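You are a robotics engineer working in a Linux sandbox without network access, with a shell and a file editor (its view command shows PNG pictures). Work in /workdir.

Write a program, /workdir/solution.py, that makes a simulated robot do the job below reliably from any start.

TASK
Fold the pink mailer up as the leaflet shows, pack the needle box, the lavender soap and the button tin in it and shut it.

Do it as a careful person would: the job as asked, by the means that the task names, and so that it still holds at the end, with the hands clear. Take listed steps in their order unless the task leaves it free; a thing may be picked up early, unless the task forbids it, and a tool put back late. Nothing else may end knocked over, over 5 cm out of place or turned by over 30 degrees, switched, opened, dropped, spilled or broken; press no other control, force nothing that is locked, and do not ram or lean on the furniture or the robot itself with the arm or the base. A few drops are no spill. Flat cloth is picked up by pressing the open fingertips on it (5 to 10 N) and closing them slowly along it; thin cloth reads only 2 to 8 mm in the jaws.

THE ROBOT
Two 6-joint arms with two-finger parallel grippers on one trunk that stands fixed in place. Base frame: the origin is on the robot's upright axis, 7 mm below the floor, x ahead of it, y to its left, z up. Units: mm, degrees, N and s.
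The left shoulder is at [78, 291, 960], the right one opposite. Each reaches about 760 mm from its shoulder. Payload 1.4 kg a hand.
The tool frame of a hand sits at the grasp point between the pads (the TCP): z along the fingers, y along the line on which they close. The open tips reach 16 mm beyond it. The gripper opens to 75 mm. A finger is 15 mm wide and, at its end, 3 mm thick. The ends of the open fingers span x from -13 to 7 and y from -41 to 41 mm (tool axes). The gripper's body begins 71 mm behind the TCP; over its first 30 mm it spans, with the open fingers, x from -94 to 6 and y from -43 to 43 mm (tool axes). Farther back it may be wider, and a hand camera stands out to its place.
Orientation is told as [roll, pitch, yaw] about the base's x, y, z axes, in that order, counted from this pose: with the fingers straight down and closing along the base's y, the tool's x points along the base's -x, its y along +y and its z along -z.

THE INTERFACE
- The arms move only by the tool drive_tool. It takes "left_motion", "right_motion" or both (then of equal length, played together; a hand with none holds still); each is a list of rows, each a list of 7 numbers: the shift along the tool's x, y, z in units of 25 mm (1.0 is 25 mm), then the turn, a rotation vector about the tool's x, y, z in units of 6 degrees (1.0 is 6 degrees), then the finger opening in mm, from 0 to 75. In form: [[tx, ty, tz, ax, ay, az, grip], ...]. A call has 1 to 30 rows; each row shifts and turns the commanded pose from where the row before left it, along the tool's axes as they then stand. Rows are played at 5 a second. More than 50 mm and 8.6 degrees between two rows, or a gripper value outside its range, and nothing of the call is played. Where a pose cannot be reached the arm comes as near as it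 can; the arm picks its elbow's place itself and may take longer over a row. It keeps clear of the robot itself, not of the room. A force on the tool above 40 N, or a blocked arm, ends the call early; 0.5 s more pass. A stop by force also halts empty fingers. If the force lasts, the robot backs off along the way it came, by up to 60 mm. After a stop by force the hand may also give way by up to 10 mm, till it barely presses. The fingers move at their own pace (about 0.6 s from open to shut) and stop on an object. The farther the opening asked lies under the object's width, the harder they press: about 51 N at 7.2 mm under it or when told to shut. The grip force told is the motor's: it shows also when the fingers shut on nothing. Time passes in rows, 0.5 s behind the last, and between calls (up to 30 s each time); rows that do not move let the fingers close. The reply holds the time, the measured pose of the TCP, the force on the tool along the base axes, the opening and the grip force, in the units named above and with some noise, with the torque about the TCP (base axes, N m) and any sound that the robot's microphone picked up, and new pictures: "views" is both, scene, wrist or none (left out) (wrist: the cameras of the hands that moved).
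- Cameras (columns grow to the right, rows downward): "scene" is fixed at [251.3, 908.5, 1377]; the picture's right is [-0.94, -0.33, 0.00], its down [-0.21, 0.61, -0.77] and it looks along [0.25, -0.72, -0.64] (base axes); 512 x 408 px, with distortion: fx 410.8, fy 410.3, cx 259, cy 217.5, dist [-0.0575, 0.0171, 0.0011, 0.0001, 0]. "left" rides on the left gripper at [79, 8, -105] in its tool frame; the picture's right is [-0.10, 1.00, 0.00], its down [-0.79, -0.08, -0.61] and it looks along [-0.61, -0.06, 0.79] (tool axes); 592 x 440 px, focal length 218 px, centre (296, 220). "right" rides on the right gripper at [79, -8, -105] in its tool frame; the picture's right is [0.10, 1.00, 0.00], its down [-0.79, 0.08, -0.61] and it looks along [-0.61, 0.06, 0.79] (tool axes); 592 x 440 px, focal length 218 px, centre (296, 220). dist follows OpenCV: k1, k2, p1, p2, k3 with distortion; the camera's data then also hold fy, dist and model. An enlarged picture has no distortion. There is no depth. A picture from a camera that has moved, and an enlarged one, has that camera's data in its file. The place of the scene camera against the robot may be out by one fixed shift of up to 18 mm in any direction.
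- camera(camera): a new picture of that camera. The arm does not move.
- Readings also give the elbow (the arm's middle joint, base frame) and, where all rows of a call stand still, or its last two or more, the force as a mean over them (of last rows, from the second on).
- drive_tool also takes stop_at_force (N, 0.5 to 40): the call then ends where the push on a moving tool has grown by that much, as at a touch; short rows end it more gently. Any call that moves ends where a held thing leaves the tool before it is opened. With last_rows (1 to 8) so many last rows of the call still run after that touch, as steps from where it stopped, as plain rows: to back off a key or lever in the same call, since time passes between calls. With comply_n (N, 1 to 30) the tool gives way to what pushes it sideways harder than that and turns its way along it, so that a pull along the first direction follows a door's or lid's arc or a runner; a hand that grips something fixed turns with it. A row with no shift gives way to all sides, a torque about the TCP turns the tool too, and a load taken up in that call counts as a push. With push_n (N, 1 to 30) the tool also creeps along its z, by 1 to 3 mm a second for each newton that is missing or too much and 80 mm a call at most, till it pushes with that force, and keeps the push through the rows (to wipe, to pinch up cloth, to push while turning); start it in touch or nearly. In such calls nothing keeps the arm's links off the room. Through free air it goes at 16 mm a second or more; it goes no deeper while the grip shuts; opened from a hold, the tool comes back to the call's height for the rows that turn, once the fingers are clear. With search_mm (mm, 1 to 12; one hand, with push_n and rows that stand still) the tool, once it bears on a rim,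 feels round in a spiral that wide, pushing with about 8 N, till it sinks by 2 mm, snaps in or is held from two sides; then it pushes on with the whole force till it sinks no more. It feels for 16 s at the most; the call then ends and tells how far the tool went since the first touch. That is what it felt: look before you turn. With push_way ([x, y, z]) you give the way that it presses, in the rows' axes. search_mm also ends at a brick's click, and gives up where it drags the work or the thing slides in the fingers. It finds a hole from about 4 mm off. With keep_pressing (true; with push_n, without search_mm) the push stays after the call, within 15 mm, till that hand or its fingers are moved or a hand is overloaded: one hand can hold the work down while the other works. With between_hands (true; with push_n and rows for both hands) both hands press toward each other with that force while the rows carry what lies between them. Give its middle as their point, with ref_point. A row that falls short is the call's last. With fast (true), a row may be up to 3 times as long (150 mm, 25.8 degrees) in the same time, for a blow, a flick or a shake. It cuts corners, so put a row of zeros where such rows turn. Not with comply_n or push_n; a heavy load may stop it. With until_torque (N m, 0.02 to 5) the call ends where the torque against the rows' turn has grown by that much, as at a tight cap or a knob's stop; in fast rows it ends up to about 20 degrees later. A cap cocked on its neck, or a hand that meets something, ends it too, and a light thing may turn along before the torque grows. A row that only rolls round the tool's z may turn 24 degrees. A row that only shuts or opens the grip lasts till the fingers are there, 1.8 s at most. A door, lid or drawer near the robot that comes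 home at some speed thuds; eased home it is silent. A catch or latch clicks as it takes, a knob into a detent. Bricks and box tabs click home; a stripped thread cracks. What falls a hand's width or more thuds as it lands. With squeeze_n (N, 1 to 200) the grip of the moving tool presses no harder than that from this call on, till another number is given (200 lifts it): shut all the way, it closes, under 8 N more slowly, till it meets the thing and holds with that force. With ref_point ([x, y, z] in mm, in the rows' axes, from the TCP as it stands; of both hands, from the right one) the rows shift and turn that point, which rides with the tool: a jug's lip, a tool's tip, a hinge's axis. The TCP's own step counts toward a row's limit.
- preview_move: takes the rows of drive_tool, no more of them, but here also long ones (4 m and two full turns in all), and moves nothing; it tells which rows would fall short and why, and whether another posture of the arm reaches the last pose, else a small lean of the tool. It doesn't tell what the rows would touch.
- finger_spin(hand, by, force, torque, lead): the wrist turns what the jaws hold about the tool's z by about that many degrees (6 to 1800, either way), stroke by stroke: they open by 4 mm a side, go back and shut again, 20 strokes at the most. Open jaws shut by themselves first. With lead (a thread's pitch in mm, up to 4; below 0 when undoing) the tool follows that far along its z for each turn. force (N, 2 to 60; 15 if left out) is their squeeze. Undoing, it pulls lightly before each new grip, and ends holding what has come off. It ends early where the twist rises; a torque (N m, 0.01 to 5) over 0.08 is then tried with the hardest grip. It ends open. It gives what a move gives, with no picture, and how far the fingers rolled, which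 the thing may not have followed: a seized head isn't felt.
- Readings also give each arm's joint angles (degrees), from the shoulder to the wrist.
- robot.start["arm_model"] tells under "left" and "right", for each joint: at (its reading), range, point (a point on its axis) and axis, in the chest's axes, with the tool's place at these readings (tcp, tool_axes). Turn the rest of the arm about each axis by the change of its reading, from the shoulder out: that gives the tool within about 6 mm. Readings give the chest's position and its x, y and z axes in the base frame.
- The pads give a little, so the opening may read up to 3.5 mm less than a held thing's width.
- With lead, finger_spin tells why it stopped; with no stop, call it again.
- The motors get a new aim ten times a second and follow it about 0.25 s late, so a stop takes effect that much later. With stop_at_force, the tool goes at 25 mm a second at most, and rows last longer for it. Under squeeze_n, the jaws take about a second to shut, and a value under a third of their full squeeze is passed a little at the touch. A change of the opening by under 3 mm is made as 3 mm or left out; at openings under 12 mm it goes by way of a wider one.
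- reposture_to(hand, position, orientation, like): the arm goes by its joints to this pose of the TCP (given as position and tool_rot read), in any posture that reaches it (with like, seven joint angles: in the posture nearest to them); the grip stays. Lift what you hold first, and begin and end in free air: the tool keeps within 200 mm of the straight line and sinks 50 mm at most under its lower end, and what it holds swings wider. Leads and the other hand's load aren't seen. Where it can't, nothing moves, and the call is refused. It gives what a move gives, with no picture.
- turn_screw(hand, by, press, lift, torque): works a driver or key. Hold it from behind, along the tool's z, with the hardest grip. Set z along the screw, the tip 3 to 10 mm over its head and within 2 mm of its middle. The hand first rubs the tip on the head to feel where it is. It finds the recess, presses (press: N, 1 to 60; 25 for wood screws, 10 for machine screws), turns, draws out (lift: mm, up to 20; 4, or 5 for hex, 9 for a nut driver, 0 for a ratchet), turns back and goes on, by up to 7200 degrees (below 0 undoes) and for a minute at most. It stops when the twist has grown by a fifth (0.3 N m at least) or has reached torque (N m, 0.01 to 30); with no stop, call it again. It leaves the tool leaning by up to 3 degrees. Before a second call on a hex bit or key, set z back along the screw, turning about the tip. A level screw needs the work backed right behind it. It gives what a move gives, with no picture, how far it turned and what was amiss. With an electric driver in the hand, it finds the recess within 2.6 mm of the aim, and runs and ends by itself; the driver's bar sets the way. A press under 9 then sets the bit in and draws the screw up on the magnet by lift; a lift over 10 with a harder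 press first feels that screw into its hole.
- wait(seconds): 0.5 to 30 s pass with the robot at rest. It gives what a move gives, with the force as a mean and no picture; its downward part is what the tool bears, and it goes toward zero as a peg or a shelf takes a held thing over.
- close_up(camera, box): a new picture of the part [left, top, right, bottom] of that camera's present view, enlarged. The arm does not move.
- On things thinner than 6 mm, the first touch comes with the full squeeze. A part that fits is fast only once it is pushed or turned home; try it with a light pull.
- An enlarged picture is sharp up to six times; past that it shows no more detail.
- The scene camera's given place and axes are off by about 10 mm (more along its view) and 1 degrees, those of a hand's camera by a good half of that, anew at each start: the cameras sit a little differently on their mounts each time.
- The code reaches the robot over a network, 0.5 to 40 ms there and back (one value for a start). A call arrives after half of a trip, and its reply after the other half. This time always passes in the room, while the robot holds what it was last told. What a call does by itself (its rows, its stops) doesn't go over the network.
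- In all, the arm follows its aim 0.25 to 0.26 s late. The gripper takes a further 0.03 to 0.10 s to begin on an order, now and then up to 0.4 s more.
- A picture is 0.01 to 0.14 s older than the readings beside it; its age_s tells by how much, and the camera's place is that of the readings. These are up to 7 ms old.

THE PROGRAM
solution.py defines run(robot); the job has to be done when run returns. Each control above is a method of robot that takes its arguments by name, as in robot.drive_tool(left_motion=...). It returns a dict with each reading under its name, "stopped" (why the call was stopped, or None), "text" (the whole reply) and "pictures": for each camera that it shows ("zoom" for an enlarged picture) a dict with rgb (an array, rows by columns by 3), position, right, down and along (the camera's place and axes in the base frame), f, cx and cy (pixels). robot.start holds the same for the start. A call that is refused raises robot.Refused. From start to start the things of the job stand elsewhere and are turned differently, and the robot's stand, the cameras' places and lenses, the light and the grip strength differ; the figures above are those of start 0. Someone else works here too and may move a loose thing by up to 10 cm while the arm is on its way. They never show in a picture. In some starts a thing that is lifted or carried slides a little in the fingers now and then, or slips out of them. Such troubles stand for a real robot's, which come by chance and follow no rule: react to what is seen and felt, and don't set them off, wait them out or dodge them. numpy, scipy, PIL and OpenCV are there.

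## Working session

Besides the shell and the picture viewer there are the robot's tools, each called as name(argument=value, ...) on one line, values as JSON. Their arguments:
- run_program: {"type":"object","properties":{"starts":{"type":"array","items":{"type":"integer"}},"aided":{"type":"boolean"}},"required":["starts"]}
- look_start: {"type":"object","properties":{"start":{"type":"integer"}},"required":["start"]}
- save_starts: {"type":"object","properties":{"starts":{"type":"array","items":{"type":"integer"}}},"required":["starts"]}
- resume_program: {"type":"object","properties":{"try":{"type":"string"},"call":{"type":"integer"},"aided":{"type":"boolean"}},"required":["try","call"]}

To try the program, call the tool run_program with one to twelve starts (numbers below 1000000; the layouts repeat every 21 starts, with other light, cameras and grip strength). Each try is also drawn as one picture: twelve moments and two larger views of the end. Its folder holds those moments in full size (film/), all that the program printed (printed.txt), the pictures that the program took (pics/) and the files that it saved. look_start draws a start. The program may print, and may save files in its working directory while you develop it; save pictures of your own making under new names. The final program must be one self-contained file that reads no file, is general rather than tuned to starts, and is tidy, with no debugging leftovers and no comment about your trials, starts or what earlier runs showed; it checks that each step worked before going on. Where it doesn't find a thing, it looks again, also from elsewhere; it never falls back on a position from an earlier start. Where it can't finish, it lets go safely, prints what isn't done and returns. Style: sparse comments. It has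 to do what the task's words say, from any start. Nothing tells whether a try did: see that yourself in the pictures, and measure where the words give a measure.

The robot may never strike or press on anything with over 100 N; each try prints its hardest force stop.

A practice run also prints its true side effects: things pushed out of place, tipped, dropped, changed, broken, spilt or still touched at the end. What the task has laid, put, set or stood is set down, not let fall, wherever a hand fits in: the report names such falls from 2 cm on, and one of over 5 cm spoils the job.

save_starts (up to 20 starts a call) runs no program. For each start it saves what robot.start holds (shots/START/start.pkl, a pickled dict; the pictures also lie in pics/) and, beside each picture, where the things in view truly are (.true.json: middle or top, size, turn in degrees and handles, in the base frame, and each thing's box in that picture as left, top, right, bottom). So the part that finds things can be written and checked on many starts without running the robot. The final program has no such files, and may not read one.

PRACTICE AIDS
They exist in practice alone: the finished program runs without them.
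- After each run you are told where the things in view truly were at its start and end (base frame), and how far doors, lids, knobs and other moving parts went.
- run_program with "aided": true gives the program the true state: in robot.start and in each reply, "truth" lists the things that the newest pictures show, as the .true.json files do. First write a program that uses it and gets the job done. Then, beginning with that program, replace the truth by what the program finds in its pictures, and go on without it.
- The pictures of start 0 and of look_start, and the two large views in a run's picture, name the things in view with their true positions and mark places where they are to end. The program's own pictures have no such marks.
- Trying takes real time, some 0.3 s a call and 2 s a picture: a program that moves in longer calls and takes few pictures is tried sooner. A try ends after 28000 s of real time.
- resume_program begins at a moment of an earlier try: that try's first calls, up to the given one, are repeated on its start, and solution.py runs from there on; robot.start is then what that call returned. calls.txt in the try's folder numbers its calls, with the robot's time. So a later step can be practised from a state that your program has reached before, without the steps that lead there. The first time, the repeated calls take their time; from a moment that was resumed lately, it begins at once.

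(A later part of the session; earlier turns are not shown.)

```bash
cd /workdir && cat src/55_strokes.py src/60_work.py
```

```text
# ---------------------------------------------------------------- strokes

def thickness(tools, ways, length=13):
    """How far the end of the shut fingers stands out one way, for each attitude."""
    end = HAND[HAND[:, 2] >= -length]
    return (np.einsum('...ij,...i->...j', tools, ways) @ end[:, :3].T + end[:, 3]).max(-1, keepdims=True)


def beyond(values, limit, scale):
    return (np.maximum(values - limit, 0) / scale) ** 2


def rim(shape, edge):
    """A point on a panel's edge, the way out of the panel there and the way in which the panel folds."""
    panel, point, outward = edge
    place, axes = shape.on(panel, *point)
    return place, axes @ unit(vec(*outward, 0)), axes[:, 2]


def behind(shape, edge, force=0, gap=0, reach=13, **more):
    """A stroke's point with the fingertips behind a panel, bearing on its edge or just inside of it."""
    place, outward, normal = rim(shape, edge)

    def slope(tools):
        return np.maximum(np.degrees(np.arctan2(-tools[..., 2] @ normal, -tools[..., 2] @ outward)), 0)

    def at(tools):
        angle = slope(tools)[..., None]
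        face, back = cos(angle) * normal - sin(angle) * outward, cos(angle) * outward + sin(angle) * normal
        tip = place - back * reach - face * (thickness(tools, face, reach) + CARD / 2 + gap)
        sunk = np.maximum(shape.table + 1 + thickness(tools, -Z) - tip[..., 2:], 0)
        return tip + back * sunk / np.maximum(back[..., 2:], 0.3)

    point = dict(at=at, wish=lambda tools: beyond(slope(tools), 45, 10), shape=shape, step=10)
    if not gap:
        point.update(push=force * normal, touch=[edge[0], PANELS[edge[0]][0]])
    return dict(point, **more)


def shoving(shapes, edge, force, **more):
    """A stroke that pushes a panel on through some shapes."""
    return [behind(shapes[0], edge, gap=12, **more)] + [
        behind(shape, edge, force * min(i, 1), **more) for i, shape in enumerate(shapes)]


def poking(shapes, panel, spot, force):
    """A stroke that pushes a panel on through some shapes with the very fingertips."""
    def point(shape, gap, push):
        place, axes = shape.on(panel, *spot)
        way = axes[:, 2] * np.sign(force)
        return dict(at=lambda tools: place - way * (thickness(tools, way) + CARD / 2 + gap), shape=shape,
                    push=push * way, step=10)

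    return [point(shapes[0], 14, 0)] + [point(shape, 1, abs(force) * min(i, 1)) for i, shape in enumerate(shapes)]


def prying(shapes, edge, force):
    """A stroke that presses the fingers' flat side against the edge of a flat panel and so lifts it."""
    level = rim(shapes[0], edge)[1]
    options = np.array([attitude(-Z, np.cross(Z, level * side)) @ spin(Y, lean)
                        for side in (-1, 1) for lean in range(-30, 31, 5)])

    def point(shape, out, up, **more):
        place, outward, _ = rim(shape, edge)
        return dict(at=lambda tools: place + 3 * level + out * outward + (up + 7 * abs(tools[..., 2:, 0])) * Z,
                    shape=shape, options=options, wish=lambda tools: (tools[..., 2, 0] / 0.25) ** 2,
                    steady=100, step=12, **more)

    lifting = [point(shape, 0, -1, push=-force * rim(shape, edge)[1], touch=[edge[0]]) for shape in shapes[1:]]
    return [point(shapes[0], 14, 22), point(shapes[0], 8, -CARD / 2), *lifting, point(shapes[-1], 15, 0, push=0 * Z)]


def straddling(shape, side, outside, gap, inside, lean):
    """A stroke's point with one fingertip on a side's inner wall and one by its outer wall, some way from the top."""
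    v = lean - 13
    near = shape.on(('outer', side), side * (171.4 - outside), v, -CARD / 2 - gap)[0]
    far, axes = shape.on(('inner', side), side * (178.2 + inside), v, -CARD / 2)
    return dict(at=(near + far) / 2, grip=min(np.linalg.norm(far - near), 75), options=pinching(far - near),
                touch=[(name, side) for name in ('outer', 'top', 'inner', 'front ear', 'back ear')],
                wish=lambda tools: ((tools[..., 2] @ shape.way(0, 1) - sin(lean)) / 0.2) ** 2,
                shape=shape, push=2.5 * axes[:, 2], step=8, rows=2)


def palming(shape, side, force):
    """A stroke's point with the fingers astride a rolled side and the edge of the gripper's body on its ridge."""
    options = np.array([attitude(shape.way(0, sin(lean), -cos(lean)), shape.way(0, -1)) for lean in (38, 42)])
    return dict(at=lambda tools: shape.at(side * 95, -34, HEIGHT + 3) - tools @ PALM_EDGE, options=options,
                shape=shape, touch=[(name, side) for name in ('outer', 'top', 'inner', 'front ear', 'back ear')],
                hug=True, grip=0, push=-force * Z, step=6, rows=4)


def leading(shapes, edge, opening=40, away=45, steady=900, ease=25, first=None):
    """A stroke that pinches a panel some way inside its edge and leads it through some shapes.

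    If the mailer has another shape at first, the closing fingers take the panel from there.
    """
    def point(shape, back=0, actual=None, **more):
        _, outward, normal = rim(shape, edge)
        place = rim(actual or shape, edge)[0]
        return dict(at=lambda tools: place - back * tools[..., 2], shape=actual or shape, options=pinching(normal),
                    wish=lambda tools: (angle_to(tools[..., 2], -outward) / ease) ** 2,
                    steady=steady, touch=[edge[0]], step=15, **more)

    frames = [shape.on(edge[0], 0, 0)[1] for shape in shapes]
    led = [point(shape, turned=frame @ last.T) for shape, frame, last in zip(shapes[1:], frames[1:], frames)]
    return [point(shapes[0], away, first, grip=opening), point(shapes[0], 0, first), point(shapes[0], grip=0, rows=7),
            *led, point(shapes[-1], grip=opening, rows=4), point(shapes[-1], away)]


def pins(shape, spots, force=14, **more):
    """Holds that press the shut fingertips on some spots of the flat card."""
    def upright(tools):
        return (angle_to(tools[..., 2], -Z) / 22) ** 2 + (tools[..., 2, 1] / 0.3) ** 2

    return [dict(at=shape.at(*spot, CARD / 2), push=-force * Z, shape=shape, wish=upright, **more) for spot in spots]



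def clasps(shape, wall, side, force=14):
    """A hold that takes an ear and stands it on the floor, which also keeps its wall upright."""
    ear, v = (wall + ' ear', side), 1 if wall == 'back' else -1
    upright, edge = shape.folded({wall: 93, ear: 90}), (ear, (side * 131, v * 102), (0, v))
    return [dict(leading([upright], edge, ease=40)[1], at=rim(upright, edge)[0], first=rim(shape, edge)[0],
                 grip=24, push=-force * Z)]

# ---------------------------------------------------------------- working with both hands

class Hands:
    """Strokes by one hand while the other holds the mailer down."""

    def __init__(self, rig, mailer):
        self.rig, self.mailer = rig, mailer
        self.planner = Planner(rig, mailer.table)
        self.holder, self.opening = None, 0

    def travel(self, arm, q, grip=None):
        return self.planner.route(arm, q, self.mailer, grip)

    def park(self, arm):
        if arm is self.holder:
            self.let_go()
        if span(solve(arm.side, *arm.aim)[0], PARKED[arm.side]) > 8:
            self.rig.move(arm, *self.travel(arm, PARKED[arm.side]))

    def let_go(self):
        if self.holder:
            arm, self.holder = self.holder, None
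            tip, axes = arm.aim
            self.rig.move(arm, dict(push=0 * Z, grip=self.opening, rows=2),
                          dict(at=tip + 10 * Z - (12 + 1.5 * self.opening) * axes[:, 2]))

    def best_hold(self, arm, holds, shapes, others, limit):
        best = np.inf, None
        for rank, hold in enumerate(holds):
            cost, path = self.planner.stroke(arm, [{'later': shapes, **hold}], others, min(limit, best[0]) - rank)
            if path:
                best = cost + rank, path
        return best

    def share(self, strokes, holds):
        """Choose one of some strokes, the hand for it and one of some holds for the other hand."""
        stroke, best = self.planner.stroke, (90,)
        alone = [(*stroke(arm, points), number, arm) for number, points in enumerate(strokes) for arm in self.rig.arms]
        for least, path, number, arm in sorted(alone, key=lambda plan: plan[0]):
            points, other = strokes[number], self.rig.other(arm)
            shapes = [point['shape'] for point in points if 'alone' not in point][::-2]
            if other is self.holder and min(np.linalg.norm(hold['at'] - other.aim[0]) for hold in holds) < 25:
                q = solve(other.side, *other.aim)[0][None]
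                now, later = (max(self.planner.crowding(other, q, 0, each, [])[0], 0)
                              for each in ([points[0]['shape']], shapes))
                more = max(later ** 2 - now ** 2, 0) / 2 - 5
                if least + more < best[0]:
                    cost, beside = stroke(arm, points, self.planner.body(other), best[0] - more)
                    best = (cost + more, number, arm, beside, None) if beside else best
            if least + 3 < best[0]:
                more, hold = self.best_hold(other, holds, shapes, sweep(arm, path), best[0] - least)
                best = (least + more, number, arm, path, hold) if hold else best
            if least + 15 < best[0]:
                tips = [np.tile(point['at'], (len(BALL_RADIUS), 1)) for point in path[::-2] if 'alone' not in point]
                more, hold = self.best_hold(other, holds, shapes, tips, best[0] - least)
                if hold:
                    cost, beside = stroke(arm, points, sweep(other, hold), best[0] - more)
                    best = (cost + more, number, arm, beside, hold) if beside else best
        print('   plan', [round(p[0]) if p[1] else '-' for p in alone], round(best[0]), best[1:] and (best[1], best[2].side, bool(best[4])))  # DEBUG
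        if len(best) == 1:
            raise Trouble('the hands do not reach')
        return best[1:]

    def prepare(self, strokes, holds):
        """Set the holding hand down for one of some strokes; returns its number, the free hand and its path."""
        number, arm, path, hold = self.share(strokes, holds)
        if hold:
            self.let_go()
            other = self.rig.other(arm)
            if jostling(np.array(sweep(other, hold)), self.planner.body(arm)).max() > -10:
                self.park(arm)
            self.take_hold(other, hold[0])
        return number, arm, path

    def take_hold(self, arm, point):
        self.opening, near = point.get('grip', 0), point.get('first', point['at'] + 18 * Z)
        above = solve(arm.side, near - 1.5 * self.opening * point['axes'][:, 2], point['axes'])[0]
        pinch = [dict(at=near, step=12), dict(grip=0, rows=7)] if self.opening else []
        self.rig.move(arm, *self.travel(arm, above, self.opening), *pinch, dict(at=point['at'], step=5),
                      dict(push=point['push'], rows=3), squeeze_n=15)
        self.holder = arm

    def change_hold(self, holds):
        arm = self.holder
        hold = self.best_hold(arm, holds, (), self.planner.body(self.rig.other(arm)), 90)[1]
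        if not hold:
            raise Trouble('the hands do not reach')
        self.let_go()
        self.take_hold(arm, hold[0])

    def approach(self, arm, point):
        self.rig.move(arm, *self.travel(arm, point['q'], point.get('grip', 0)), point)
        self.rig.settle(arm, 2.5, 2)

    def guide(self, arm, path, most=2.0, **options):
        """Go along a path point by point, with as much of each push as the card turns out to take."""
        share = 1
        for point in path:
            push = point.get('push', 0 * Z)
            self.rig.move(arm, dict(point, push=share * push), **options)
            if push.any():
                share = np.clip(0.4 * share + 0.6 * arm.pressing(unit(push)) / np.linalg.norm(push), 0.3, most)
            self.note(arm, f'g{share:.2f}')

    def choose(self, strokes):
        """Choose one of some strokes and the hand for it, and get the other hand out of the way."""
        self.let_go()
        _, path, arm = min(((*self.planner.stroke(arm, points), arm) for points in strokes for arm in self.rig.arms),
                           key=lambda plan: plan[0])
        if not path:
            raise Trouble('the hands do not reach')
        if jostling(np.array(sweep(arm, path)), self.planner.body(self.rig.other(arm))).max() > -10:
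            self.park(self.rig.other(arm))
        return arm, path
```

```bash
cd /workdir && cat src/70_job.py exp/e35.py exp/dbg.py exp/dry.py
```

```text
# ---------------------------------------------------------------- the job

FLOOR_SPOTS = [(0, 0), (45, 0), (-45, 0), (0, -35), (70, -35), (-70, -35)]


def angles(start, end, step=18):
    return np.linspace(start, end, int(abs(end - start) / step) + 2)


def lid_edges():
    return [(('wing', s), (s * 100, 229.4), (s * 0.34, 0.94)) for s in (-1, 1)]


class Job(Hands):
    def pry(self, strokes, spots):
        _, arm, path = self.prepare(strokes, pins(self.mailer, spots, 26))
        self.approach(arm, path[0])
        self.rig.move(arm, path[1], dict(push=-3 * Z, rows=2))
        inward = unit(path[2]['push'] * [1, 1, 0])
        touching = vec(*(path[1]['at'] + 8 * inward)[:2], arm.tip[2])
        self.rig.move(arm, dict(at=touching, step=3), dict(push=path[2]['push'] + inward - 3 * Z, rows=3))
        self.rig.move(arm, *path[2:-1], dict(rows=5))
        self.note(arm, 'top')
        self.rig.move(arm, path[-1])

    def shove(self, strokes, holds, release=4):
        """Fold a crease as far as a stroke goes, dwell there and ease back by some of its points."""
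        _, arm, path = self.prepare(strokes, holds)
        self.approach(arm, path[0])
        self.guide(arm, path[1:] + [dict(path[-1], rows=14)])
        self.rig.move(arm, *[dict(point, push=0 * Z, step=20) for point in path[::-1][:release + 1]])

    def start_lid(self):
        shapes = [self.mailer.folded({'lid': angle}) for angle in (0, 1, 16, 32, 48)]
        self.pry([prying(shapes, ('tuck', (u, 307.5), (0, 1)), 8.5) for u in (-40, 40)], FLOOR_SPOTS)

    def start_front(self):
        shapes = [self.mailer] + [self.mailer.rolled(angle).folded({'back': 8}) for angle in angles(0, 55)]
        self.shove([shoving(shapes, edge, 1, step=20, reach=34) for edge in lid_edges()],
                   pins(self.mailer, [(u, -108) for u in (30, -30, 70, -70)]), 9)

    def fold_front(self):
        shapes = [self.mailer.folded({'front': angle}) for angle in angles(self.mailer['front'], 158)]
        self.shove([shoving(shapes[:-3], ('front', (u, -129.3), (0, -1)), 4) + poking(shapes[-4:], 'front', (u, -114), 4)[2:]
                    for u in (-28, 28)], pins(self.mailer, [(u, 26) for u in (0, 30, -30)], 27))

    def raise_back(self):
        shapes = [self.mailer.folded({'back': angle, 'front': 70}) for angle in angles(self.mailer['back'], 92)]
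        self.shove([shoving(shapes, edge, 1.6, step=20, reach=34) for edge in lid_edges()],
                   pins(shapes[-2], [(u, -18) for u in (0, 50, -50)], 18, later=()))

    def fold_back(self, slant=68):
        """Take the lid by a wing and press the back wall right down with it, which also bends the lid aside."""
        backs = [*np.linspace(self.mailer['back'], 156, 7), 156, 125, 95]
        slants = np.interp(range(10), [0, 1, 6], [self.mailer['back'] + self.mailer['lid'], slant + 8, slant])
        shapes = [self.mailer.folded(dict(back=back, lid=slant - back, front=62)) for back, slant in zip(backs, slants)]
        strokes = [leading(shapes, (('wing', s), (s * 108, 203), (s * 0.6, 0.8))) for s in (-1, 1)]
        for points in strokes:
            for point, shape, force in zip(points[2:], shapes, (0, 3, 4, 5, 6, 7, 8, 8, 0, 0)):
                point['push'] = force * shape.on('back', 0, 0)[1][:, 2]
            points[9]['rows'] = 14
        _, arm, path = self.prepare(strokes, pins(shapes[0], [(u, -28) for u in (0, 45, -45)], 27))
        self.approach(arm, path[0])
        self.guide(arm, path[1:10], squeeze_n=40)
        self.rig.move(arm, *path[10:])

    def fold_ear(self, wall, side):
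        ear, v = (wall + ' ear', side), 1 if wall == 'back' else -1
        folds = [(angle, 86) for angle in angles(max(self.mailer[ear], 18), 146, 25)] + [(146, 86), (120, 88), (92, 93)]
        shapes = [self.mailer.folded(dict(zip((ear, wall), fold))) for fold in folds]
        edge = ear, (side * 133, v * 102), (side * 0.6, v)
        points = leading(shapes, edge, 28, 32, steady=6, ease=50, first=self.mailer)
        points[-5]['rows'] = 12
        _, arm, path = self.prepare([points], pins(self.mailer, [(-side * u, 0) for u in (40, 65, 15, 130)], 20))
        self.approach(arm, path[0])
        self.guide(arm, path[1:], squeeze_n=8)

    def start_side(self, side):
        shapes = [self.mailer.folded({('top', side): angle}) for angle in (0, 2, 18, 36, 54, 72)]
        self.pry([prying(shapes, (('inner', side), (side * 251, 0), (side, 0)), 9)], [(side * u, -15) for u in (0, 50, -50)])

    def raise_side(self, side):
        creases = [(name, side) for name in ('outer', 'top', 'inner')]
        now = vec(*[self.mailer[crease] for crease in creases])
        shapes = [self.mailer.folded(dict(zip(creases, values)))
                  for values in np.linspace(now, np.maximum(now, (86, 12, 58)), 6)]
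        self.shove([shoving(shapes, (creases[2], (side * 251, -8), (side, 0)), 1.2, reach=34)],
                   pins(self.mailer, [(-side * u, -5) for u in (50, 25)], 18), 3)

    def roll_side(self, side):
        creases = [(name, side) for name in ('outer', 'top', 'inner')]

        def shape(values):
            return self.mailer.folded(dict(zip(creases, values)))

        points = [straddling(shape(values), side, *more) for values, *more in (
            ((62, 12, 56), 12, 20, 41, 28), ((76, 12, 66), 18, 12, 43, 32), ((87, 12, 76), 20, 0, 45, 36),
            ((87, 12, 112), 20, 0, 45, 38), ((87, 14, 130), 36, 0, 50, 38), ((87, 20, 130), 50, 0, 56, 38))]
        now, then = (each.on(creases[2], side * 218, 0, -gap)[0] for each, gap in ((self.mailer, 20), (points[0]['shape'], 0)))
        first = dict(points[0], at=points[0]['at'] + now - then, shape=self.mailer, push=0 * Z, touch=[])
        points = [first, *points, palming(shape((90, 60, 120)), side, 20)]
        second = self.mailer['outer', -side] > 75
        holds = pins(self.mailer, [(-side * u, -5) for u in (50, 65)], 18) if second else clasps(self.mailer, 'front', -side)
        _, arm, path = self.prepare([points], holds)
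        self.approach(arm, path[0])
        self.rig.move(arm, *path[1:5], squeeze_n=10)
        self.note(arm, '.hook')
        if not second:
            self.mailer = path[4]['shape'].folded({'front': 86, 'back': self.mailer['back']})
            self.change_hold(clasps(self.mailer, 'back', -side))
            self.note(self.holder, '.back')
        self.rig.move(arm, *path[5:-1], dict(path[-1], push=-11 * Z), squeeze_n=6)
        self.note(arm, '.palm')
        clicks = self.rig.clicks
        for squeeze in (50, 4) * 4:
            if self.rig.clicks < clicks + 2:
                self.rig.move(arm, dict(push=-24 * Z, spot=PALM_EDGE, rows=3), dict(rows=4), squeeze_n=squeeze)
                self.note(arm, f'.s{squeeze}')
        self.rig.move(arm, dict(grip=24, rows=8))
        self.note(arm, '.open')
        self.rig.move(arm, dict(push=0 * Z, rows=3), dict(at=arm.aim[0] + 80 * Z, spot=0 * Z, step=15))

    def tow(self, *pose):
        shapes = [self.mailer.moved(*each) for each in np.linspace(self.mailer.pose, pose, 5)]
        arm, path = self.choose([leading(shapes, ('front', (u, -105), (0, -1))) for u in (-30, 30)])
        self.approach(arm, path[0])
        self.rig.move(arm, *path[1:-2], dict(rows=2), *path[-2:], squeeze_n=20)


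def run(robot):
    rig,H,m=resume(robot,'061_start9/raise_side1')
    for s in(1,-1):
        if s<0: step(H,'raise_side',s,dry={('outer',s):48,('top',s):3,('inner',s):38},quiet=1)
        step(H,'roll_side',s,dry={('outer',s):90,('top',s):85,('inner',s):95,'back':84});print(rig.clicks)
        if H.mailer['top',s]<70: return
    for a in rig.arms: H.park(a)
    peek(H,'parked');keep(H,'tray')
import pickle, os, time
np.set_printoptions(precision=1,suppress=True,linewidth=200)
TRUE={'front wall':'front','back wall':'back','lid':'lid','tuck flap':'tuck'}
for _n,_s in(('left',-1),('right',1)):
    for _a,_b in(('front ear','front ear'),('back ear','back ear'),('lid wing','wing'),('outer wall','outer'),('wall top','top'),('inner wall','inner')): TRUE[_n+' '+_a]=(_b,_s)
def short(n): return n if isinstance(n,str) else ''.join(w[0] for w in n[0].split())+'-+'[n[1]>0]
def fmt(m): return f'{m.state[:3]} y{m.yaw:.1f} '+' '.join(f'{short(n)}={m[n]:.0f}' for n in CREASES if abs(m[n])>=1)
class Spy:
    def __init__(s,robot):
        s.robot=robot;s.start=robot.start;s.Refused=robot.Refused;s.n=0;s.T={};s.moved=0;s.note(robot.start)
    def note(s,r):
        for t in r.get('truth') or []: t['n']=s.n;s.T[TRUE.get(t['name'].replace('pink mailer ',''),t['name'])]=t
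        for l in r['text'].split('\n'):
            if 'sound' in l or 'heard' in l: print('   ##',s.n,l)
        if r.get('stopped'): print('   ## STOP',s.n,r['stopped'])
    def __getattr__(s,k):
        def f(**kw):
            r=getattr(s.robot,k)(**kw);s.n+=1
            if k=='drive_tool': s.moved=s.n
            s.note(r);return r
        return f
    def true(s):
        m=s.T.get('pink mailer')
        if not m: return ''
        p=f"{[int(c) for c in m['centre']]} y{m['yaw']:.0f} "+(f"t{m['tilt']} " if m['tilt'] else '')
        new=p!=s.__dict__.get('oldp');s.oldp=p
        return (p if new else '')+s.changes()
    def changes(s):
        old=s.__dict__.setdefault('old',{});out=[]
        for n in CREASES:
            if n in s.T and s.T[n]['n']>=s.moved and abs(s.T[n]['now']-old.get(n,0))>=1.5: old[n]=s.T[n]['now'];out.append(f"{short(n)}={old[n]:.0f}")
        return ' '.join(out)
    def mailer(s):
        m=s.T['pink mailer'];return Mailer([*m['centre'],m['yaw'],0]+[s.T[n]['now'] if n in s.T else 0 for n in CREASES])
def overlay(view,m,name=None,reach=6):
    im=np.ascontiguousarray(view.rgb[...,::-1]).copy()
    tu,sh=m.placements();P=sh[EDGE_PANEL]+np.einsum('nij,nj->ni',tu[EDGE_PANEL],EDGE_POINT)
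    vis=(m.cast(view.eye,P-view.eye).min(0)>.985)&((P-view.eye)@view.axes[:,2]>10)
    for p in view.project(P[vis]):
        if abs(p).max()<3000: cv2.circle(im,(int(round(p[0])),int(round(p[1]))),1,(255,0,0),-1)
    for p in match_edges(view,m,reach)[2]: im[int(round(p[1]))%im.shape[0],int(round(p[0]))%im.shape[1]]=(0,255,0)
    if name: cv2.imwrite(name,im)
    return im
def save_state(rig,name,say=1,**more):
    n=rig.robot.n+getattr(rig,'n0',0)
    pickle.dump(dict(arms=[dict(a.__dict__) for a in rig.arms],scene=rig.scene_mount,n=n,more=more),open(name+'.state','wb'));say and print('== state',name,'call',n)
def load_state(rig,path):
    d=pickle.load(open(path,'rb'));rig.scene_mount=d['scene'];rig.n0=d['n']
    for a,s in zip(rig.arms,d['arms']): a.__dict__.update(s)
    return d['more']
def save_views(views,name):
    pickle.dump([{**{k:x for k,x in v.__dict__.items() if k not in('rig','tones')},'arm':v.arm and v.arm.side,'postures':{a.side:q for a,q in v.postures.items()}} for v in views],open(name,'wb'))
def load_views(rig,name):
    out=[]
    for d in pickle.load(open(name,'rb')):
        v=View(dict(rgb=d['rgb'],f=1,cx=0,cy=0,right=X,down=Y,along=Z,position=Z),rig);v.__dict__.update(d)
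        v.arm=d['arm'] and getattr(rig,d['arm']);v.postures={getattr(rig,s):q for s,q in d['postures'].items()};v.place();out.append(v)
    return out
def show(rig,arm,m,tag=''):
    I=lambda v:','.join(f'{x:.0f}' for x in v)
    print(rig.robot.n+getattr(rig,'n0',0),tag,arm.side[0],I(m.local(arm.tip)),'e',I((arm.tip-arm.aim[0])@m.axes),'F',I(arm.felt@m.axes),f'w{arm.width:.1f}' if arm.width>.3 else '',rig.robot.true())
DRY=False
def resume(robot,path):
    rig=Rig(Spy(robot));more=load_state(rig,'/workdir/runs/'+path+'.state');H=globals().get('Job',Hands)(rig,Mailer(more['m'] if len(more['m'])==21 else more['m'][[0,1,2,5,4,*range(6,22)]]))
    if more.get('holder'): H.holder=getattr(rig,more['holder'])
    H.opening=more.get('opening',0)
    H.bias=more.get('bias',vec(4.7,-4.6,-1.8))
    H.twist=more.get('twist',-1.6 if 'start9' in path else 0)
    if path.startswith('008'):
        for a in rig.arms: a.lag=TYPICAL_LAG.copy();a.sag*=0
    return rig,H,H.mailer
def keep(H,name,say=1): save_state(H.rig,name,say,m=H.mailer.state,holder=H.holder and H.holder.side,bias=H.bias,twist=H.twist,opening=H.opening)
def peek(H,tag='',arm=None,adopt=True):
    S=H.rig.robot;[H.rig.view(a) for a in (None,*H.rig.arms)];print('==',S.n+getattr(H.rig,'n0',0),tag,S.true())
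    if DRY or not adopt: return
    t=S.T.get('pink mailer')
    if t and t['n']>=S.moved: H.mailer.state[:2]=t['centre'][:2]+H.bias[:2];H.mailer.state[3]=t['yaw']+H.twist
    for n in CREASES:
        if n in S.T and S.T[n]['n']>=S.moved: H.mailer[n]=S.T[n]['now']
def _note(H,arm,tag):
    if getattr(H,'quiet',0): return
    if not DRY: H.rig.view(arm if tag[0]=='.' else None)
    show(H.rig,arm,H.mailer,tag)
Hands.note=_note
def fresh(robot):
    rig=Rig(Spy(robot));m,views=survey(rig);H=Job(rig,m);rig.view();H.bias=m.centre-rig.robot.T['pink mailer']['centre'];H.twist=wrap(m.yaw-rig.robot.T['pink mailer']['yaw']);print('bias',H.bias,round(H.twist,1),fmt(m));keep(H,'cal');save_views(views,'views.pkl');return rig,H,m
def step(H,f,*a,dry={},quiet=0):
    H.quiet=quiet;name=f+''.join(str(x)[0] for x in a);getattr(H,f)(*a);peek(H,name);keep(H,name,0)
    if DRY:
        for k,v in dry.items(): H.mailer[k]=v
def plan_of(H,path):
    m=H.mailer
    for p in path: print('     ',m.local(p['at']),'z',p['axes'][:,2]@m.axes,'x',p['axes'][:,0]@m.axes,p['q'].round(),round(p.get('grip',-1)))
# dry run of solution.py against a kinematic fake (reach / typo check)
import sys,pickle,os
os.makedirs('/tmp/dry',exist_ok=True);os.chdir('/tmp/dry')
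exec(open('/workdir/solution.py').read())
DRY=True
class Fake:
    class Refused(Exception): pass
    def __init__(s):
        s.start=pickle.load(open('/workdir/shots/19/start.pkl','rb'));s.r=dict(s.start);s.t=0
        s.P={h:[np.array(s.r[h+'_position'],float),Rotation.from_euler('xyz',s.r[h+'_tool_rot'],degrees=True).as_matrix()@DOWN] for h in('left','right')}
    def drive_tool(s,**k):
        for h in s.P:
            for row in k.get(h+'_motion',[]):
                p,R=s.P[h];s.P[h]=[p+R@np.array(row[:3])*25,R@turn(np.array(row[3:6])*6)];s.r[h+'_width']=row[6]
            s.r[h+'_position']=s.P[h][0];s.r[h+'_tool_rot']=Rotation.from_matrix(s.P[h][1]@DOWN).as_euler('xyz',degrees=True)
        s.t+=.5+.2*len(k.get('left_motion') or k.get('right_motion'));s.r['t']=s.t
        return dict(s.r)
    def camera(s,camera): return dict(s.r)
    def close_up(s,camera,box): return dict(s.r,pictures={'zoom':s.r['pictures'][camera]})
fake=Fake();_ls=load_state
def load_state(rig,path):
    o=_ls(rig,path)
    for a in rig.arms: fake.P[a.side]=[a.command[0]-a.command[1]@TIP,a.command[1]]
    return o
def track(views,m,spread,*a,**k): return spread*0
if len(sys.argv)<2:
    def show(*a,**k): pass
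run(fake);print('dry ok, sim time',round(fake.t))
```

```bash
cd /workdir && cat src/40_vision.py src/50_survey.py exp/feas.py exp/off.py
```

```text
# ---------------------------------------------------------------- seeing

class View:
    """A picture with its camera."""

    def __init__(self, picture, rig, arm=None):
        self.arm, self.rig = arm, rig
        self.rgb = np.asarray(picture['rgb'])
        self.size = vec(self.rgb.shape[1], self.rgb.shape[0])
        self.f = vec(picture['f'], picture.get('fy', picture['f']))
        self.middle = vec(picture['cx'], picture['cy']) - 0.5
        if 'dist' in picture:
            lens = np.array([[self.f[0], 0, self.middle[0]], [0, self.f[1], self.middle[1]], [0, 0, 1]])
            self.rgb = cv2.undistort(self.rgb, lens, np.asarray(picture['dist'], float))
        axes = Rotation.from_matrix(np.array([picture[k] for k in ('right', 'down', 'along')]).T).as_matrix()
        self.told = np.array(picture['position'], float), axes
        self.postures = {each: each.q.copy() for each in rig.arms}
        if arm:
            if not hasattr(arm, 'camera'):
                tip, tool = arm.reading
                arm.camera = (self.told[0] - tip) @ tool, tool.T @ axes
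            tool = axes @ arm.camera[1].T
            self.postures[arm] = solve(arm.side, self.told[0] - tool @ arm.camera[0], tool)[0]
        red, green, blue = np.moveaxis(np.log(cv2.GaussianBlur(self.rgb.astype(np.float32), (0, 0), 0.8) + 4), 2, 0)
        self.tones = np.dstack([red + blue - 2 * green, red - blue, red])  # pinkness, warmth, brightness
        self.place()

    def place(self, slip=np.zeros(6)):
        """Work out the camera's true pose; slip is a further small shift and turn of it."""
        if self.arm:
            point, axes, _ = chain(self.arm.side, self.postures[self.arm] + self.arm.offsets)
            self.hand = point + slip[:3], turn(slip[3:]) @ axes
            self.eye = self.hand[0] + self.hand[1] @ (self.arm.camera[0] + self.arm.mount[:3])
            self.axes = self.hand[1] @ turn(self.arm.mount[3:]) @ self.arm.camera[1]
        else:
            mount = self.rig.scene_mount + slip * 0.3
            self.eye, self.axes = self.told[0] + mount[:3], turn(mount[3:]) @ self.told[1]

    def project(self, points):
        seen = (points - self.eye) @ self.axes
        return seen[..., :2] / np.maximum(seen[..., 2:], 1e-3) * self.f + self.middle

    def rays(self, pixels):
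        flat = (np.asarray(pixels, float) - self.middle) / self.f
        return np.concatenate([flat, np.ones(flat.shape[:-1] + (1,))], -1) @ self.axes.T

    def ground(self, pixels, height):
        rays = self.rays(pixels)
        return self.eye + rays * (height - self.eye[2]) / np.minimum(rays[..., 2:], -1e-3)

    def within(self, pixels, margin=2):
        return ((pixels >= margin) & (pixels <= self.size - 1 - margin)).all(-1)

    def sample(self, pixels):
        """The tones at a two-dimensional array of pixels."""
        pixels = np.clip(pixels, -9, 2000).astype(np.float32)
        return cv2.remap(self.tones, pixels[..., 0], pixels[..., 1], cv2.INTER_LINEAR,
                         borderMode=cv2.BORDER_REPLICATE)

    def clear(self, pixels):
        """Which pixels lie in the picture and are not covered by the robot's links."""
        rays = self.rays(pixels)
        rays /= np.linalg.norm(rays, axis=-1, keepdims=True)
        free = self.within(pixels)
        for arm, q in self.postures.items():
            if arm is not self.arm:
                joints = chain(arm.side, q + arm.offsets)[2]
                for (a, _), (b, _) in zip(joints[1:4], joints[2:5]):
                    for ball in np.linspace(a, b, 6) - self.eye:
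                        ahead = rays @ ball
                        free &= (ahead < 0) | (ball @ ball - ahead ** 2 > 55 ** 2)
        return free


def is_pink(tones):
    return (tones[..., 0] > 0.18) & (tones[..., 0] < 0.75) & (tones[..., 1] < 0.7) & (tones[..., 2] > 4.3)


def is_wood(tones):
    return (tones[..., 0] < 0.03) & (tones[..., 1] > 0.15) & (tones[..., 2] > 4.4)


def fingertips(view):
    """The pixels of the two open fingers' ends."""
    found = []
    for x, y in view.project(view.hand[0] + (TIP_MARKS - TIP) @ view.hand[1].T).astype(int):
        patch = view.rgb[y - 30:y + 45, x - 36:x + 36].max(2).astype(np.float32)
        patch = cv2.resize(cv2.GaussianBlur(patch, (0, 0), 0.6), None, fx=4, fy=4, interpolation=cv2.INTER_CUBIC)
        dark, light = np.percentile(patch[-60:], 10), np.median(patch[:150])
        labels = ndimage.label(ndimage.binary_opening(patch < (dark + light) / 2, np.ones((7, 7))))[0]
        if light < dark + 50 or not labels[-1].any():
            return None
        rows, columns = np.nonzero(labels == np.bincount(labels[-1][labels[-1] > 0]).argmax())
        end = rows <= rows.min() + 6
        found.append([(columns[end].mean() + 0.5) / 4 - 0.5 + x - 36, rows.min() / 4 - 0.5 + y - 30])
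    return np.array(found)


def match_edges(view, mailer, reach):
    """Pair the mailer's outline with pink edges up to reach mm away: panel, flat point, pixel, normal."""
    turns, shifts = mailer.placements()
    turns, shifts = turns[EDGE_PANEL], shifts[EDGE_PANEL]
    points = shifts + np.einsum('nij,nj->ni', turns, EDGE_POINT)
    outward, face = np.einsum('nij,nj->ni', turns, EDGE_OUTWARD), turns[:, :, 2]
    pixels = view.project(points)
    along = view.project(points + np.cross(face, outward)) - pixels
    normal = along[:, ::-1] * [1, -1] / (np.linalg.norm(along, axis=1, keepdims=True) + 1e-9)
    normal *= np.sign(((view.project(points + outward) - pixels) * normal).sum(1, keepdims=True))
    rim = CARD / 2 * np.sign(((view.project(points + face) - pixels) * normal).sum(1, keepdims=True))
    pixels = view.project(points + face * rim)
    depth = (points - view.eye) @ view.axes[:, 2]
    scale = view.f[0] / np.maximum(depth, 1)
    use = np.nonzero((depth > 30) & view.clear(pixels))[0]
    for gap in (1.0, 4.0):
        beside = pixels[use] + normal[use] * np.maximum(gap * scale[use, None], gap * 0.75)
        use = use[np.isinf(mailer.cast(view.eye, view.rays(beside))).all(0)]
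    if not len(use):
        return use, np.zeros((0, 3)), np.zeros((0, 2)), np.zeros((0, 2)), use
    span = np.clip(reach * scale[use], 2.5, 70)
    steps = np.arange(-int(span.max()) - 4, int(span.max()) + 5)
    line = pixels[use, None] + normal[use, None] * steps[:, None]
    tones = view.sample(line)
    level = tones[..., 0] - 0.12
    edge = ((level[:, 3:-4] > 0) & (level[:, 4:-3] <= 0) & is_pink(tones)[:, :-7] & is_wood(tones)[:, 7:]
            & (tones[:, 7:, 2] > tones[:, :-7, 2] - 0.6) & view.within(line)[:, 7:])
    away = np.where(edge, abs(steps[3:-4] + 0.5), np.inf)
    best, good = away.argmin(1) + 3, away.min(1) <= span
    before, after = level[good, best[good]], level[good, best[good] + 1]
    hit = use[good]
    found = pixels[hit] + normal[hit] * (steps[best[good]] + before / (before - after))[:, None]
    return EDGE_PANEL[hit], EDGE_POINT[hit] + Z * rim[hit], found, normal[hit], EDGE_PANEL[use]


def edge_errors(view, placements, match):
    panel, flat, found, normal, _ = match
    points = placements[1][panel] + np.einsum('nij,nj->ni', placements[0][panel], flat)
    return ((view.project(points) - found) * normal).sum(1)


def improve(errors, values, prior, spread, tolerance):
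    """Robust Gauss-Newton steps on pixel errors, held to a prior; returns the values and their spread."""
    free = np.nonzero(spread)[0]
    base = errors(values)
    slope = np.stack([errors(values + 0.02 * np.eye(len(values))[i]) - base for i in free], 1) / 0.02
    hold, step = np.diag(spread[free] ** -2.0), np.zeros(len(free))
    for _ in range(5):
        weight = 0.25 / (tolerance ** 2 + (base + slope @ step) ** 2)
        normal = slope.T @ (slope * weight[:, None]) + hold
        step = np.linalg.solve(normal, hold @ (prior - values)[free] - slope.T @ (base * weight))
    values, spread = values.copy(), spread.copy()
    values[free] += step
    spread[free] = np.sqrt(np.diag(np.linalg.inv(normal)))
    errors(values)
    return values, spread


def table_grid(height, cell):
    x, y = np.meshgrid(np.arange(0, 1000, cell), np.arange(-750, 850, cell), indexing='ij')
    return np.dstack([x, y, np.full(x.shape, height)]).astype(float)


def find_blank(views, height, cell=8):
    """Search the whole table for the flat blank; returns it and the share of it that was seen."""
    grid = table_grid(height, cell)
    votes = np.zeros(grid.shape[:2], np.float32)
    for view in views:
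        pixels = view.project(grid)
        tones = view.sample(pixels)
        votes += view.within(pixels) * (is_pink(tones).astype(np.float32) - is_wood(tones))
    half = 330 // cell
    votes = np.pad(np.clip(votes, -1, 1), half)
    around = np.dstack(np.meshgrid(*[np.arange(-half, half + 1) * cell] * 2, indexing='ij'))
    best = (-np.inf, None)
    for yaw in range(-180, 180, 3):
        spot = np.clip(around @ turn(Z * yaw)[:2, :2] * 2 + 700, 0, 1399).astype(int)
        shape = CHART[spot[..., 1], spot[..., 0]] < 255
        pattern = 2.0 * shape - ndimage.binary_dilation(shape, iterations=3)
        _, score, _, (j, i) = cv2.minMaxLoc(cv2.matchTemplate(votes, pattern.astype(np.float32), cv2.TM_CCORR))
        if score / abs(pattern).sum() > best[0]:
            best = score / abs(pattern).sum(), Mailer([*grid[i, j], yaw, 0] + [0] * len(CREASES))
    return best[1], best[0]


def calibrate(rig, views, blank):
    """Fit the joints' offsets, the cameras' mounts and the flat blank's place to pictures of the blank."""
    marks = {}
    for arm in rig.arms:
        own = [view for view in views if view.arm is arm]
        seen = [tips for tips in map(fingertips, own) if tips is not None]
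        if not seen:
            raise Trouble(f'the {arm.side} camera does not show its fingertips')
        marks[own[0]] = np.median(seen, 0)

    def apply(values):
        blank.state[:4], rig.scene_mount = values[:4], values[4:10]
        for arm, part in zip(rig.arms, values[10:].reshape(2, 2, 6)):
            arm.offsets, arm.mount = part
        for view in views:
            view.place()

    def errors(values):
        apply(values)
        placements = blank.placements()
        tips = [(view.project(view.hand[0] + (TIP_MARKS - TIP) @ view.hand[1].T) - pixels).ravel()
                for view, pixels in marks.items()]
        return np.concatenate(tips * 150 + [edge_errors(view, placements, match) * min(1, 400 / view.f[0])
                                            for view, match in zip(views, matches)])

    prior = np.r_[blank.state[:4], np.zeros(30)]
    spread = np.r_[30, 30, 12, 5, [12] * 3, [1] * 3, ([0.6] * 3 + [1.2] * 2 + [2] + [4] * 3 + [0.5] * 3) * 2] / 3
    values = prior
    for reach in (0, 40, 40, 25, 25, 15, 10, 6, 6):
        matches = [match_edges(view, blank, reach) for view in views] if reach else []
        values = improve(errors, values, prior, spread, max(reach / 5, 1.5))[0]
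    return np.median(abs(errors(values)[1200:])), sum(len(m[0]) for m in matches) / sum(len(m[4]) for m in matches)


def track(views, mailer, spread, reaches=(20, 12, 6, 4)):
    """Fit the mailer's state to some pictures, given how far each value may be off; returns the new spread."""
    size = len(mailer.state)

    def errors(values):
        mailer.state = values[:size].copy()
        placements = mailer.placements()
        for i, slip in enumerate(values[size:].reshape(-1, 6)):
            if (slip != slips[i]).any():
                slips[i] = slip
                views[i].place(slip)
        return np.concatenate([edge_errors(view, placements, match) for view, match in zip(views, matches)])

    slips = np.zeros((len(views), 6))
    for view in views:
        view.place()
    values = prior = np.r_[mailer.state, slips.ravel()]
    spread = np.r_[spread, ([1.3] * 3 + [0.3] * 3) * len(views)]
    for reach in reaches:
        matches = [match_edges(view, mailer, reach) for view in views]
        values, left = improve(errors, values, prior, spread, max(reach / 5, 0.8))
    return left[:size]


# ---------------------------------------------------------------- getting to know the place

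USUAL_TABLE = 742.0
PARKED = {'left': vec(25, 5, 95, 70, 0, 0), 'right': vec(-25, 5, 95, 70, 0, 0)}


def by_joints(arm, q):
    """Waypoints from the arm's aim to a posture, straight in its joints."""
    start = solve(arm.side, *arm.aim)[0]
    count = int(abs((q - start) * [2, 2, 2, 1.2, 1.2, 1]).max() / 5.5) + 2
    return [dict(zip(('at', 'axes'), chain(arm.side, each)[:2]), step=40) for each in np.linspace(start, q, count)[1:]]


def lookouts(arm, target, count):
    """Postures, as unlike as can be, from which the hand's camera looks down on a target."""
    chance, found = np.random.default_rng(0), []
    swing = bearing(target - SHOULDER[arm.side])
    for q in chance.uniform([swing - 45, -10, 40, 0, -40, -95], [swing + 45, 60, 125, 82, 40, 95], (20000, 6)):
        tip, axes, joints = chain(arm.side, q)
        eye, gaze = tip + axes @ vec(81, 0, -121), axes @ vec(-0.4, 0, 0.92)
        if (gaze[2] < -0.6 and 130 < tip[2] - target[2] < 300 and 230 < min(tip[0], eye[0])
                and max(tip[0], eye[0], joints[4][0][0]) < 540 and eye[2] - target[2] > 200
                and tip[1] * np.sign(SHOULDER[arm.side][1]) > -120
                and np.linalg.norm(eye + gaze * (target[2] - eye[2]) / gaze[2] - target) < 90):
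            found.append(q)
            if len(found) == 150:
                break
    chosen = found[:1]
    while len(chosen) < min(count, len(found)):
        gaps = np.linalg.norm((np.array(found)[:, None] - chosen) * [1.5, 1.5, 1, 1, 1, 0.5], axis=2)
        chosen.append(found[gaps.min(1).argmax()])
    return sorted(chosen, key=lambda q: q[5])


def survey(rig):
    """Find the blank, and calibrate both arms and all cameras on it."""
    pictures = rig.robot.start['pictures']
    views = [View(pictures['scene'], rig)] + [View(pictures[arm.side], rig, arm) for arm in rig.arms]
    blank, seen = find_blank(views, USUAL_TABLE)
    rig.move_together({arm: by_joints(arm, PARKED[arm.side]) for arm in rig.arms})
    views = [rig.view()]
    for arm in rig.arms:
        ways, errors = [], []
        for q in lookouts(arm, blank.at(0, 60, 0), 9):
            rig.move(arm, *by_joints(arm, q), dict(rows=2))
            ways.append(arm.way)
            errors.append(arm.joints_for(*arm.aim)[0] - arm.q)
            views.append(rig.view(arm))
        arm.lag += (np.array(ways) * errors).sum(0) / (len(ways) + 1)
        arm.sag += np.sum(errors, 0) / (len(ways) + 3)
        rig.move(arm, *by_joints(arm, PARKED[arm.side]))
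    print(calibrate(rig, views, blank))
    for arm in rig.arms:
        arm.aim = chain(arm.side, PARKED[arm.side] + arm.offsets)[:2]
    return blank, views


exec(open('/workdir/exp/off.py').read())
class Done(Exception): pass
def job_at(pose,folds={},z=742):
    r=_R();r.start=pickle.load(open('/workdir/shots/0/start.pkl','rb'));rig=Rig(r)
    return Job(rig,Mailer([pose[0],pose[1],z,pose[2],0]+[0]*len(CREASES)).folded(folds))
def cost_of(step,pose,folds={},*args,verbose=False,why=False,z=742):
    H=job_at(pose,folds,z);sh=H.share
    def share(strokes,holds):
        if why:
            for i,pts in enumerate(strokes):
                for arm in H.rig.arms: print('  ',i,arm.side,[round(min(H.planner.stroke(arm,pts[:k+1])[0],99)) for k in range(len(pts))],[round(min(H.planner.stroke(arm,[p])[0],99)) for p in pts])
        raise Done(sh(strokes,holds))
    H.share=share
    try: getattr(H,step)(*args)
    except Done as d:
        n,arm,path,hold=d.args[0]
        if verbose: plan_of(H,(hold or [])+path)
    except Trouble: pass
import io,contextlib,multiprocessing
def _one(a):
    o=io.StringIO()
    with contextlib.redirect_stdout(o): cost_of(a[0],a[1],a[2],*a[3])
    t=o.getvalue().split(']')[1].split();return '  - ' if int(t[0])>=90 else f"{t[0]:>3}{t[2][1]}"
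def fmap(step,folds,*args,xs=(360,400,440),ys=(0,80,160,240),yaws=(0,-20,-40,-60,-80,-100)):
    print(step,args,'columns yaw',yaws,'blocks x',xs)
    with multiprocessing.get_context('fork').Pool(2) as P:
        for y in ys: print(f'y{y:4}',' |'.join(''.join(P.map(_one,[(step,(x,y,w),folds,args) for w in yaws],1)) for x in xs),flush=True)
def options_of(step,pose,folds,*args,side='right',k=0):
    H=job_at(pose,folds);arm=getattr(H.rig,side)
    def share(strokes,holds):
        for p in strokes[k]:
            ax=p['options'][::2];at=p['at'](ax) if callable(p['at']) else np.tile(p['at'],(len(ax),1));q,sl=arm.joints_for(at,ax);g=p.get('grip',0)
            lack=H.planner.crowding(arm,q,g,[p['shape']],[],p.get('touch',()))
            print(''.join(('.' if l>8 else 'x') if s<3.5 else '#' if l>8 else str(int(max(l,0))) for s,l in zip(sl,lack)))
        raise Done()
    H.share=share
    try: getattr(H,step)(*args)
    except Done: pass
exec(open('/tmp/l.py').read())
import glob
class _R: pass
def offline(run,state='cal'):
    d=glob.glob(f'/workdir/runs/{run:03d}_*')[0]
    r=_R();r.start=pickle.load(open('/workdir/shots/0/start.pkl','rb'));rig=Rig(r)
    return rig,load_state(rig,f'{d}/{state}.state'),d
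def grid(ims,cols,name='/workdir/v/a.png',scale=1):
    h=max(i.shape[0] for i in ims);w=max(i.shape[1] for i in ims);o=np.zeros((h*((len(ims)+cols-1)//cols),w*cols,3),np.uint8)
    for k,i in enumerate(ims): o[k//cols*h:k//cols*h+i.shape[0],k%cols*w:k%cols*w+i.shape[1]]=i
    cv2.imwrite(name,cv2.resize(o,None,fx=scale,fy=scale,interpolation=cv2.INTER_AREA))
```

```bash
cd /workdir && cat runs/064_start9/printed.txt; ls runs/064_start9 runs/064_start9/film | head -40; ls runs/064_start9/pics | tail
```

```text
   plan ['-', 12] 13 (0, 'right', True)
300 .hook r 82,26,52 e -0,1,-3 F 2,-1,2 w41.1 [410, 43, 732] y-104 front=91 back=71 fe-=91 be-=79 i-=29 fe+=90 be+=91 o+=90 t+=15 i+=115
303 .back l -94,17,40 e 1,-1,-4 F -1,-2,11 w2.7 [406, 37, 732] y-102 front=86 back=88 fe-=82 be-=86 be+=89 o+=87 t+=11 i+=122
   ## STOP 11 stopped in row 9 (right hand): the held thing left the tool; the commanded pose is now the measured one
306 .palm r 101,14,14 e 6,-12,1 F 8,-3,19 w12.5 [406, 38, 732] y-102 o+=90 t+=69 i+=110
308 .s50 r 103,12,8 e 8,-14,-4 F 5,-2,27 w8.6 t+=72 i+=108
310 .s4 r 103,12,8 e 8,-14,-4 F 4,-2,29 w8.6 
312 .s50 r 103,12,8 e 8,-14,-4 F 5,-1,28 w8.6 
314 .s4 r 103,12,8 e 8,-14,-4 F 3,-1,28 w8.6 
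316 .s50 r 103,12,8 e 8,-14,-4 F 4,-2,28 w8.6 
318 .s4 r 102,12,8 e 7,-14,-4 F 3,-2,28 w8.6 
320 .s50 r 102,12,8 e 7,-14,-4 F 4,-2,29 w8.6 
   ## 28 heard: click, click
322 .s4 r 102,13,8 e 7,-13,-5 F 2,-3,28 w9.4 t+=86 i+=95
324 .open r 97,15,10 e 2,-11,-3 F 0,-3,28 w24.4 t+=91 i+=89
== 328 roll_side1 [408, 38, 732] y-101 t+=90
2
   plan [0, '-'] 5 (0, 'left', True)
== 344 raise_side- front=88 fe-=80 be-=79
   plan ['-', '-'] 90 ()
Traceback (most recent call last):
  File "solution.py", line 1422, in run
    step(H,'roll_side',s,dry={('outer',s):90,('top',s):85,('inner',s):95,'back':84});print(rig.clicks)
    ~~~~^^^^^^^^^^^^^^^^^^^^^^^^^^^^^^^^^^^^^^^^^^^^^^^^^^^^^^^^^^^^^^^^^^^^^^^^^^^^
  File "solution.py", line 1412, in step
    H.quiet=quiet;name=f+''.join(str(x)[0] for x in a);getattr(H,f)(*a);peek(H,name);keep(H,name,0)
                                                       ~~~~~~~~~~~~^^^^
  File "solution.py", line 1299, in roll_side
    _, arm, path = self.prepare([points], holds)
                   ~~~~~~~~~~~~^^^^^^^^^^^^^^^^^
  File "solution.py", line 1145, in prepare
    number, arm, path, hold = self.share(strokes, holds)
                              ~~~~~~~~~~^^^^^^^^^^^^^^^^
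  File "solution.py", line 1140, in share
    raise Trouble('the hands do not reach')
<run_path>.Trouble: the hands do not reach
runs/064_start9:
calls.txt
film
film.png
pics
printed.txt
raise_side-.state
roll_side1.state
solution.py

runs/064_start9/film:
00_484s.png
01_484s.png
02_512s.png
03_512s.png
04_512s.png
05_535s.png
06_535s.png
07_563s.png
08_563s.png
09_563s.png
10_563s.png
11_563s.png
376_left.json
376_left.png
377_right.json
377_right.png
391_scene.json
391_scene.png
392_left.json
392_left.png
393_right.json
393_right.png
```

```bash
cd /workdir && ls runs/064_start9/pics/*.png | tail -8; python3 mont.py v/a.png 2 1 runs/064_start9/pics/376_left.png runs/064_start9/pics/377_right.png runs/064_start9/pics/392_left.png runs/064_start9/pics/393_right.png
```

```text
runs/064_start9/pics/371_right.png
runs/064_start9/pics/373_right.png
runs/064_start9/pics/375_scene.png
runs/064_start9/pics/376_left.png
runs/064_start9/pics/377_right.png
runs/064_start9/pics/391_scene.png
runs/064_start9/pics/392_left.png
runs/064_start9/pics/393_right.png
```

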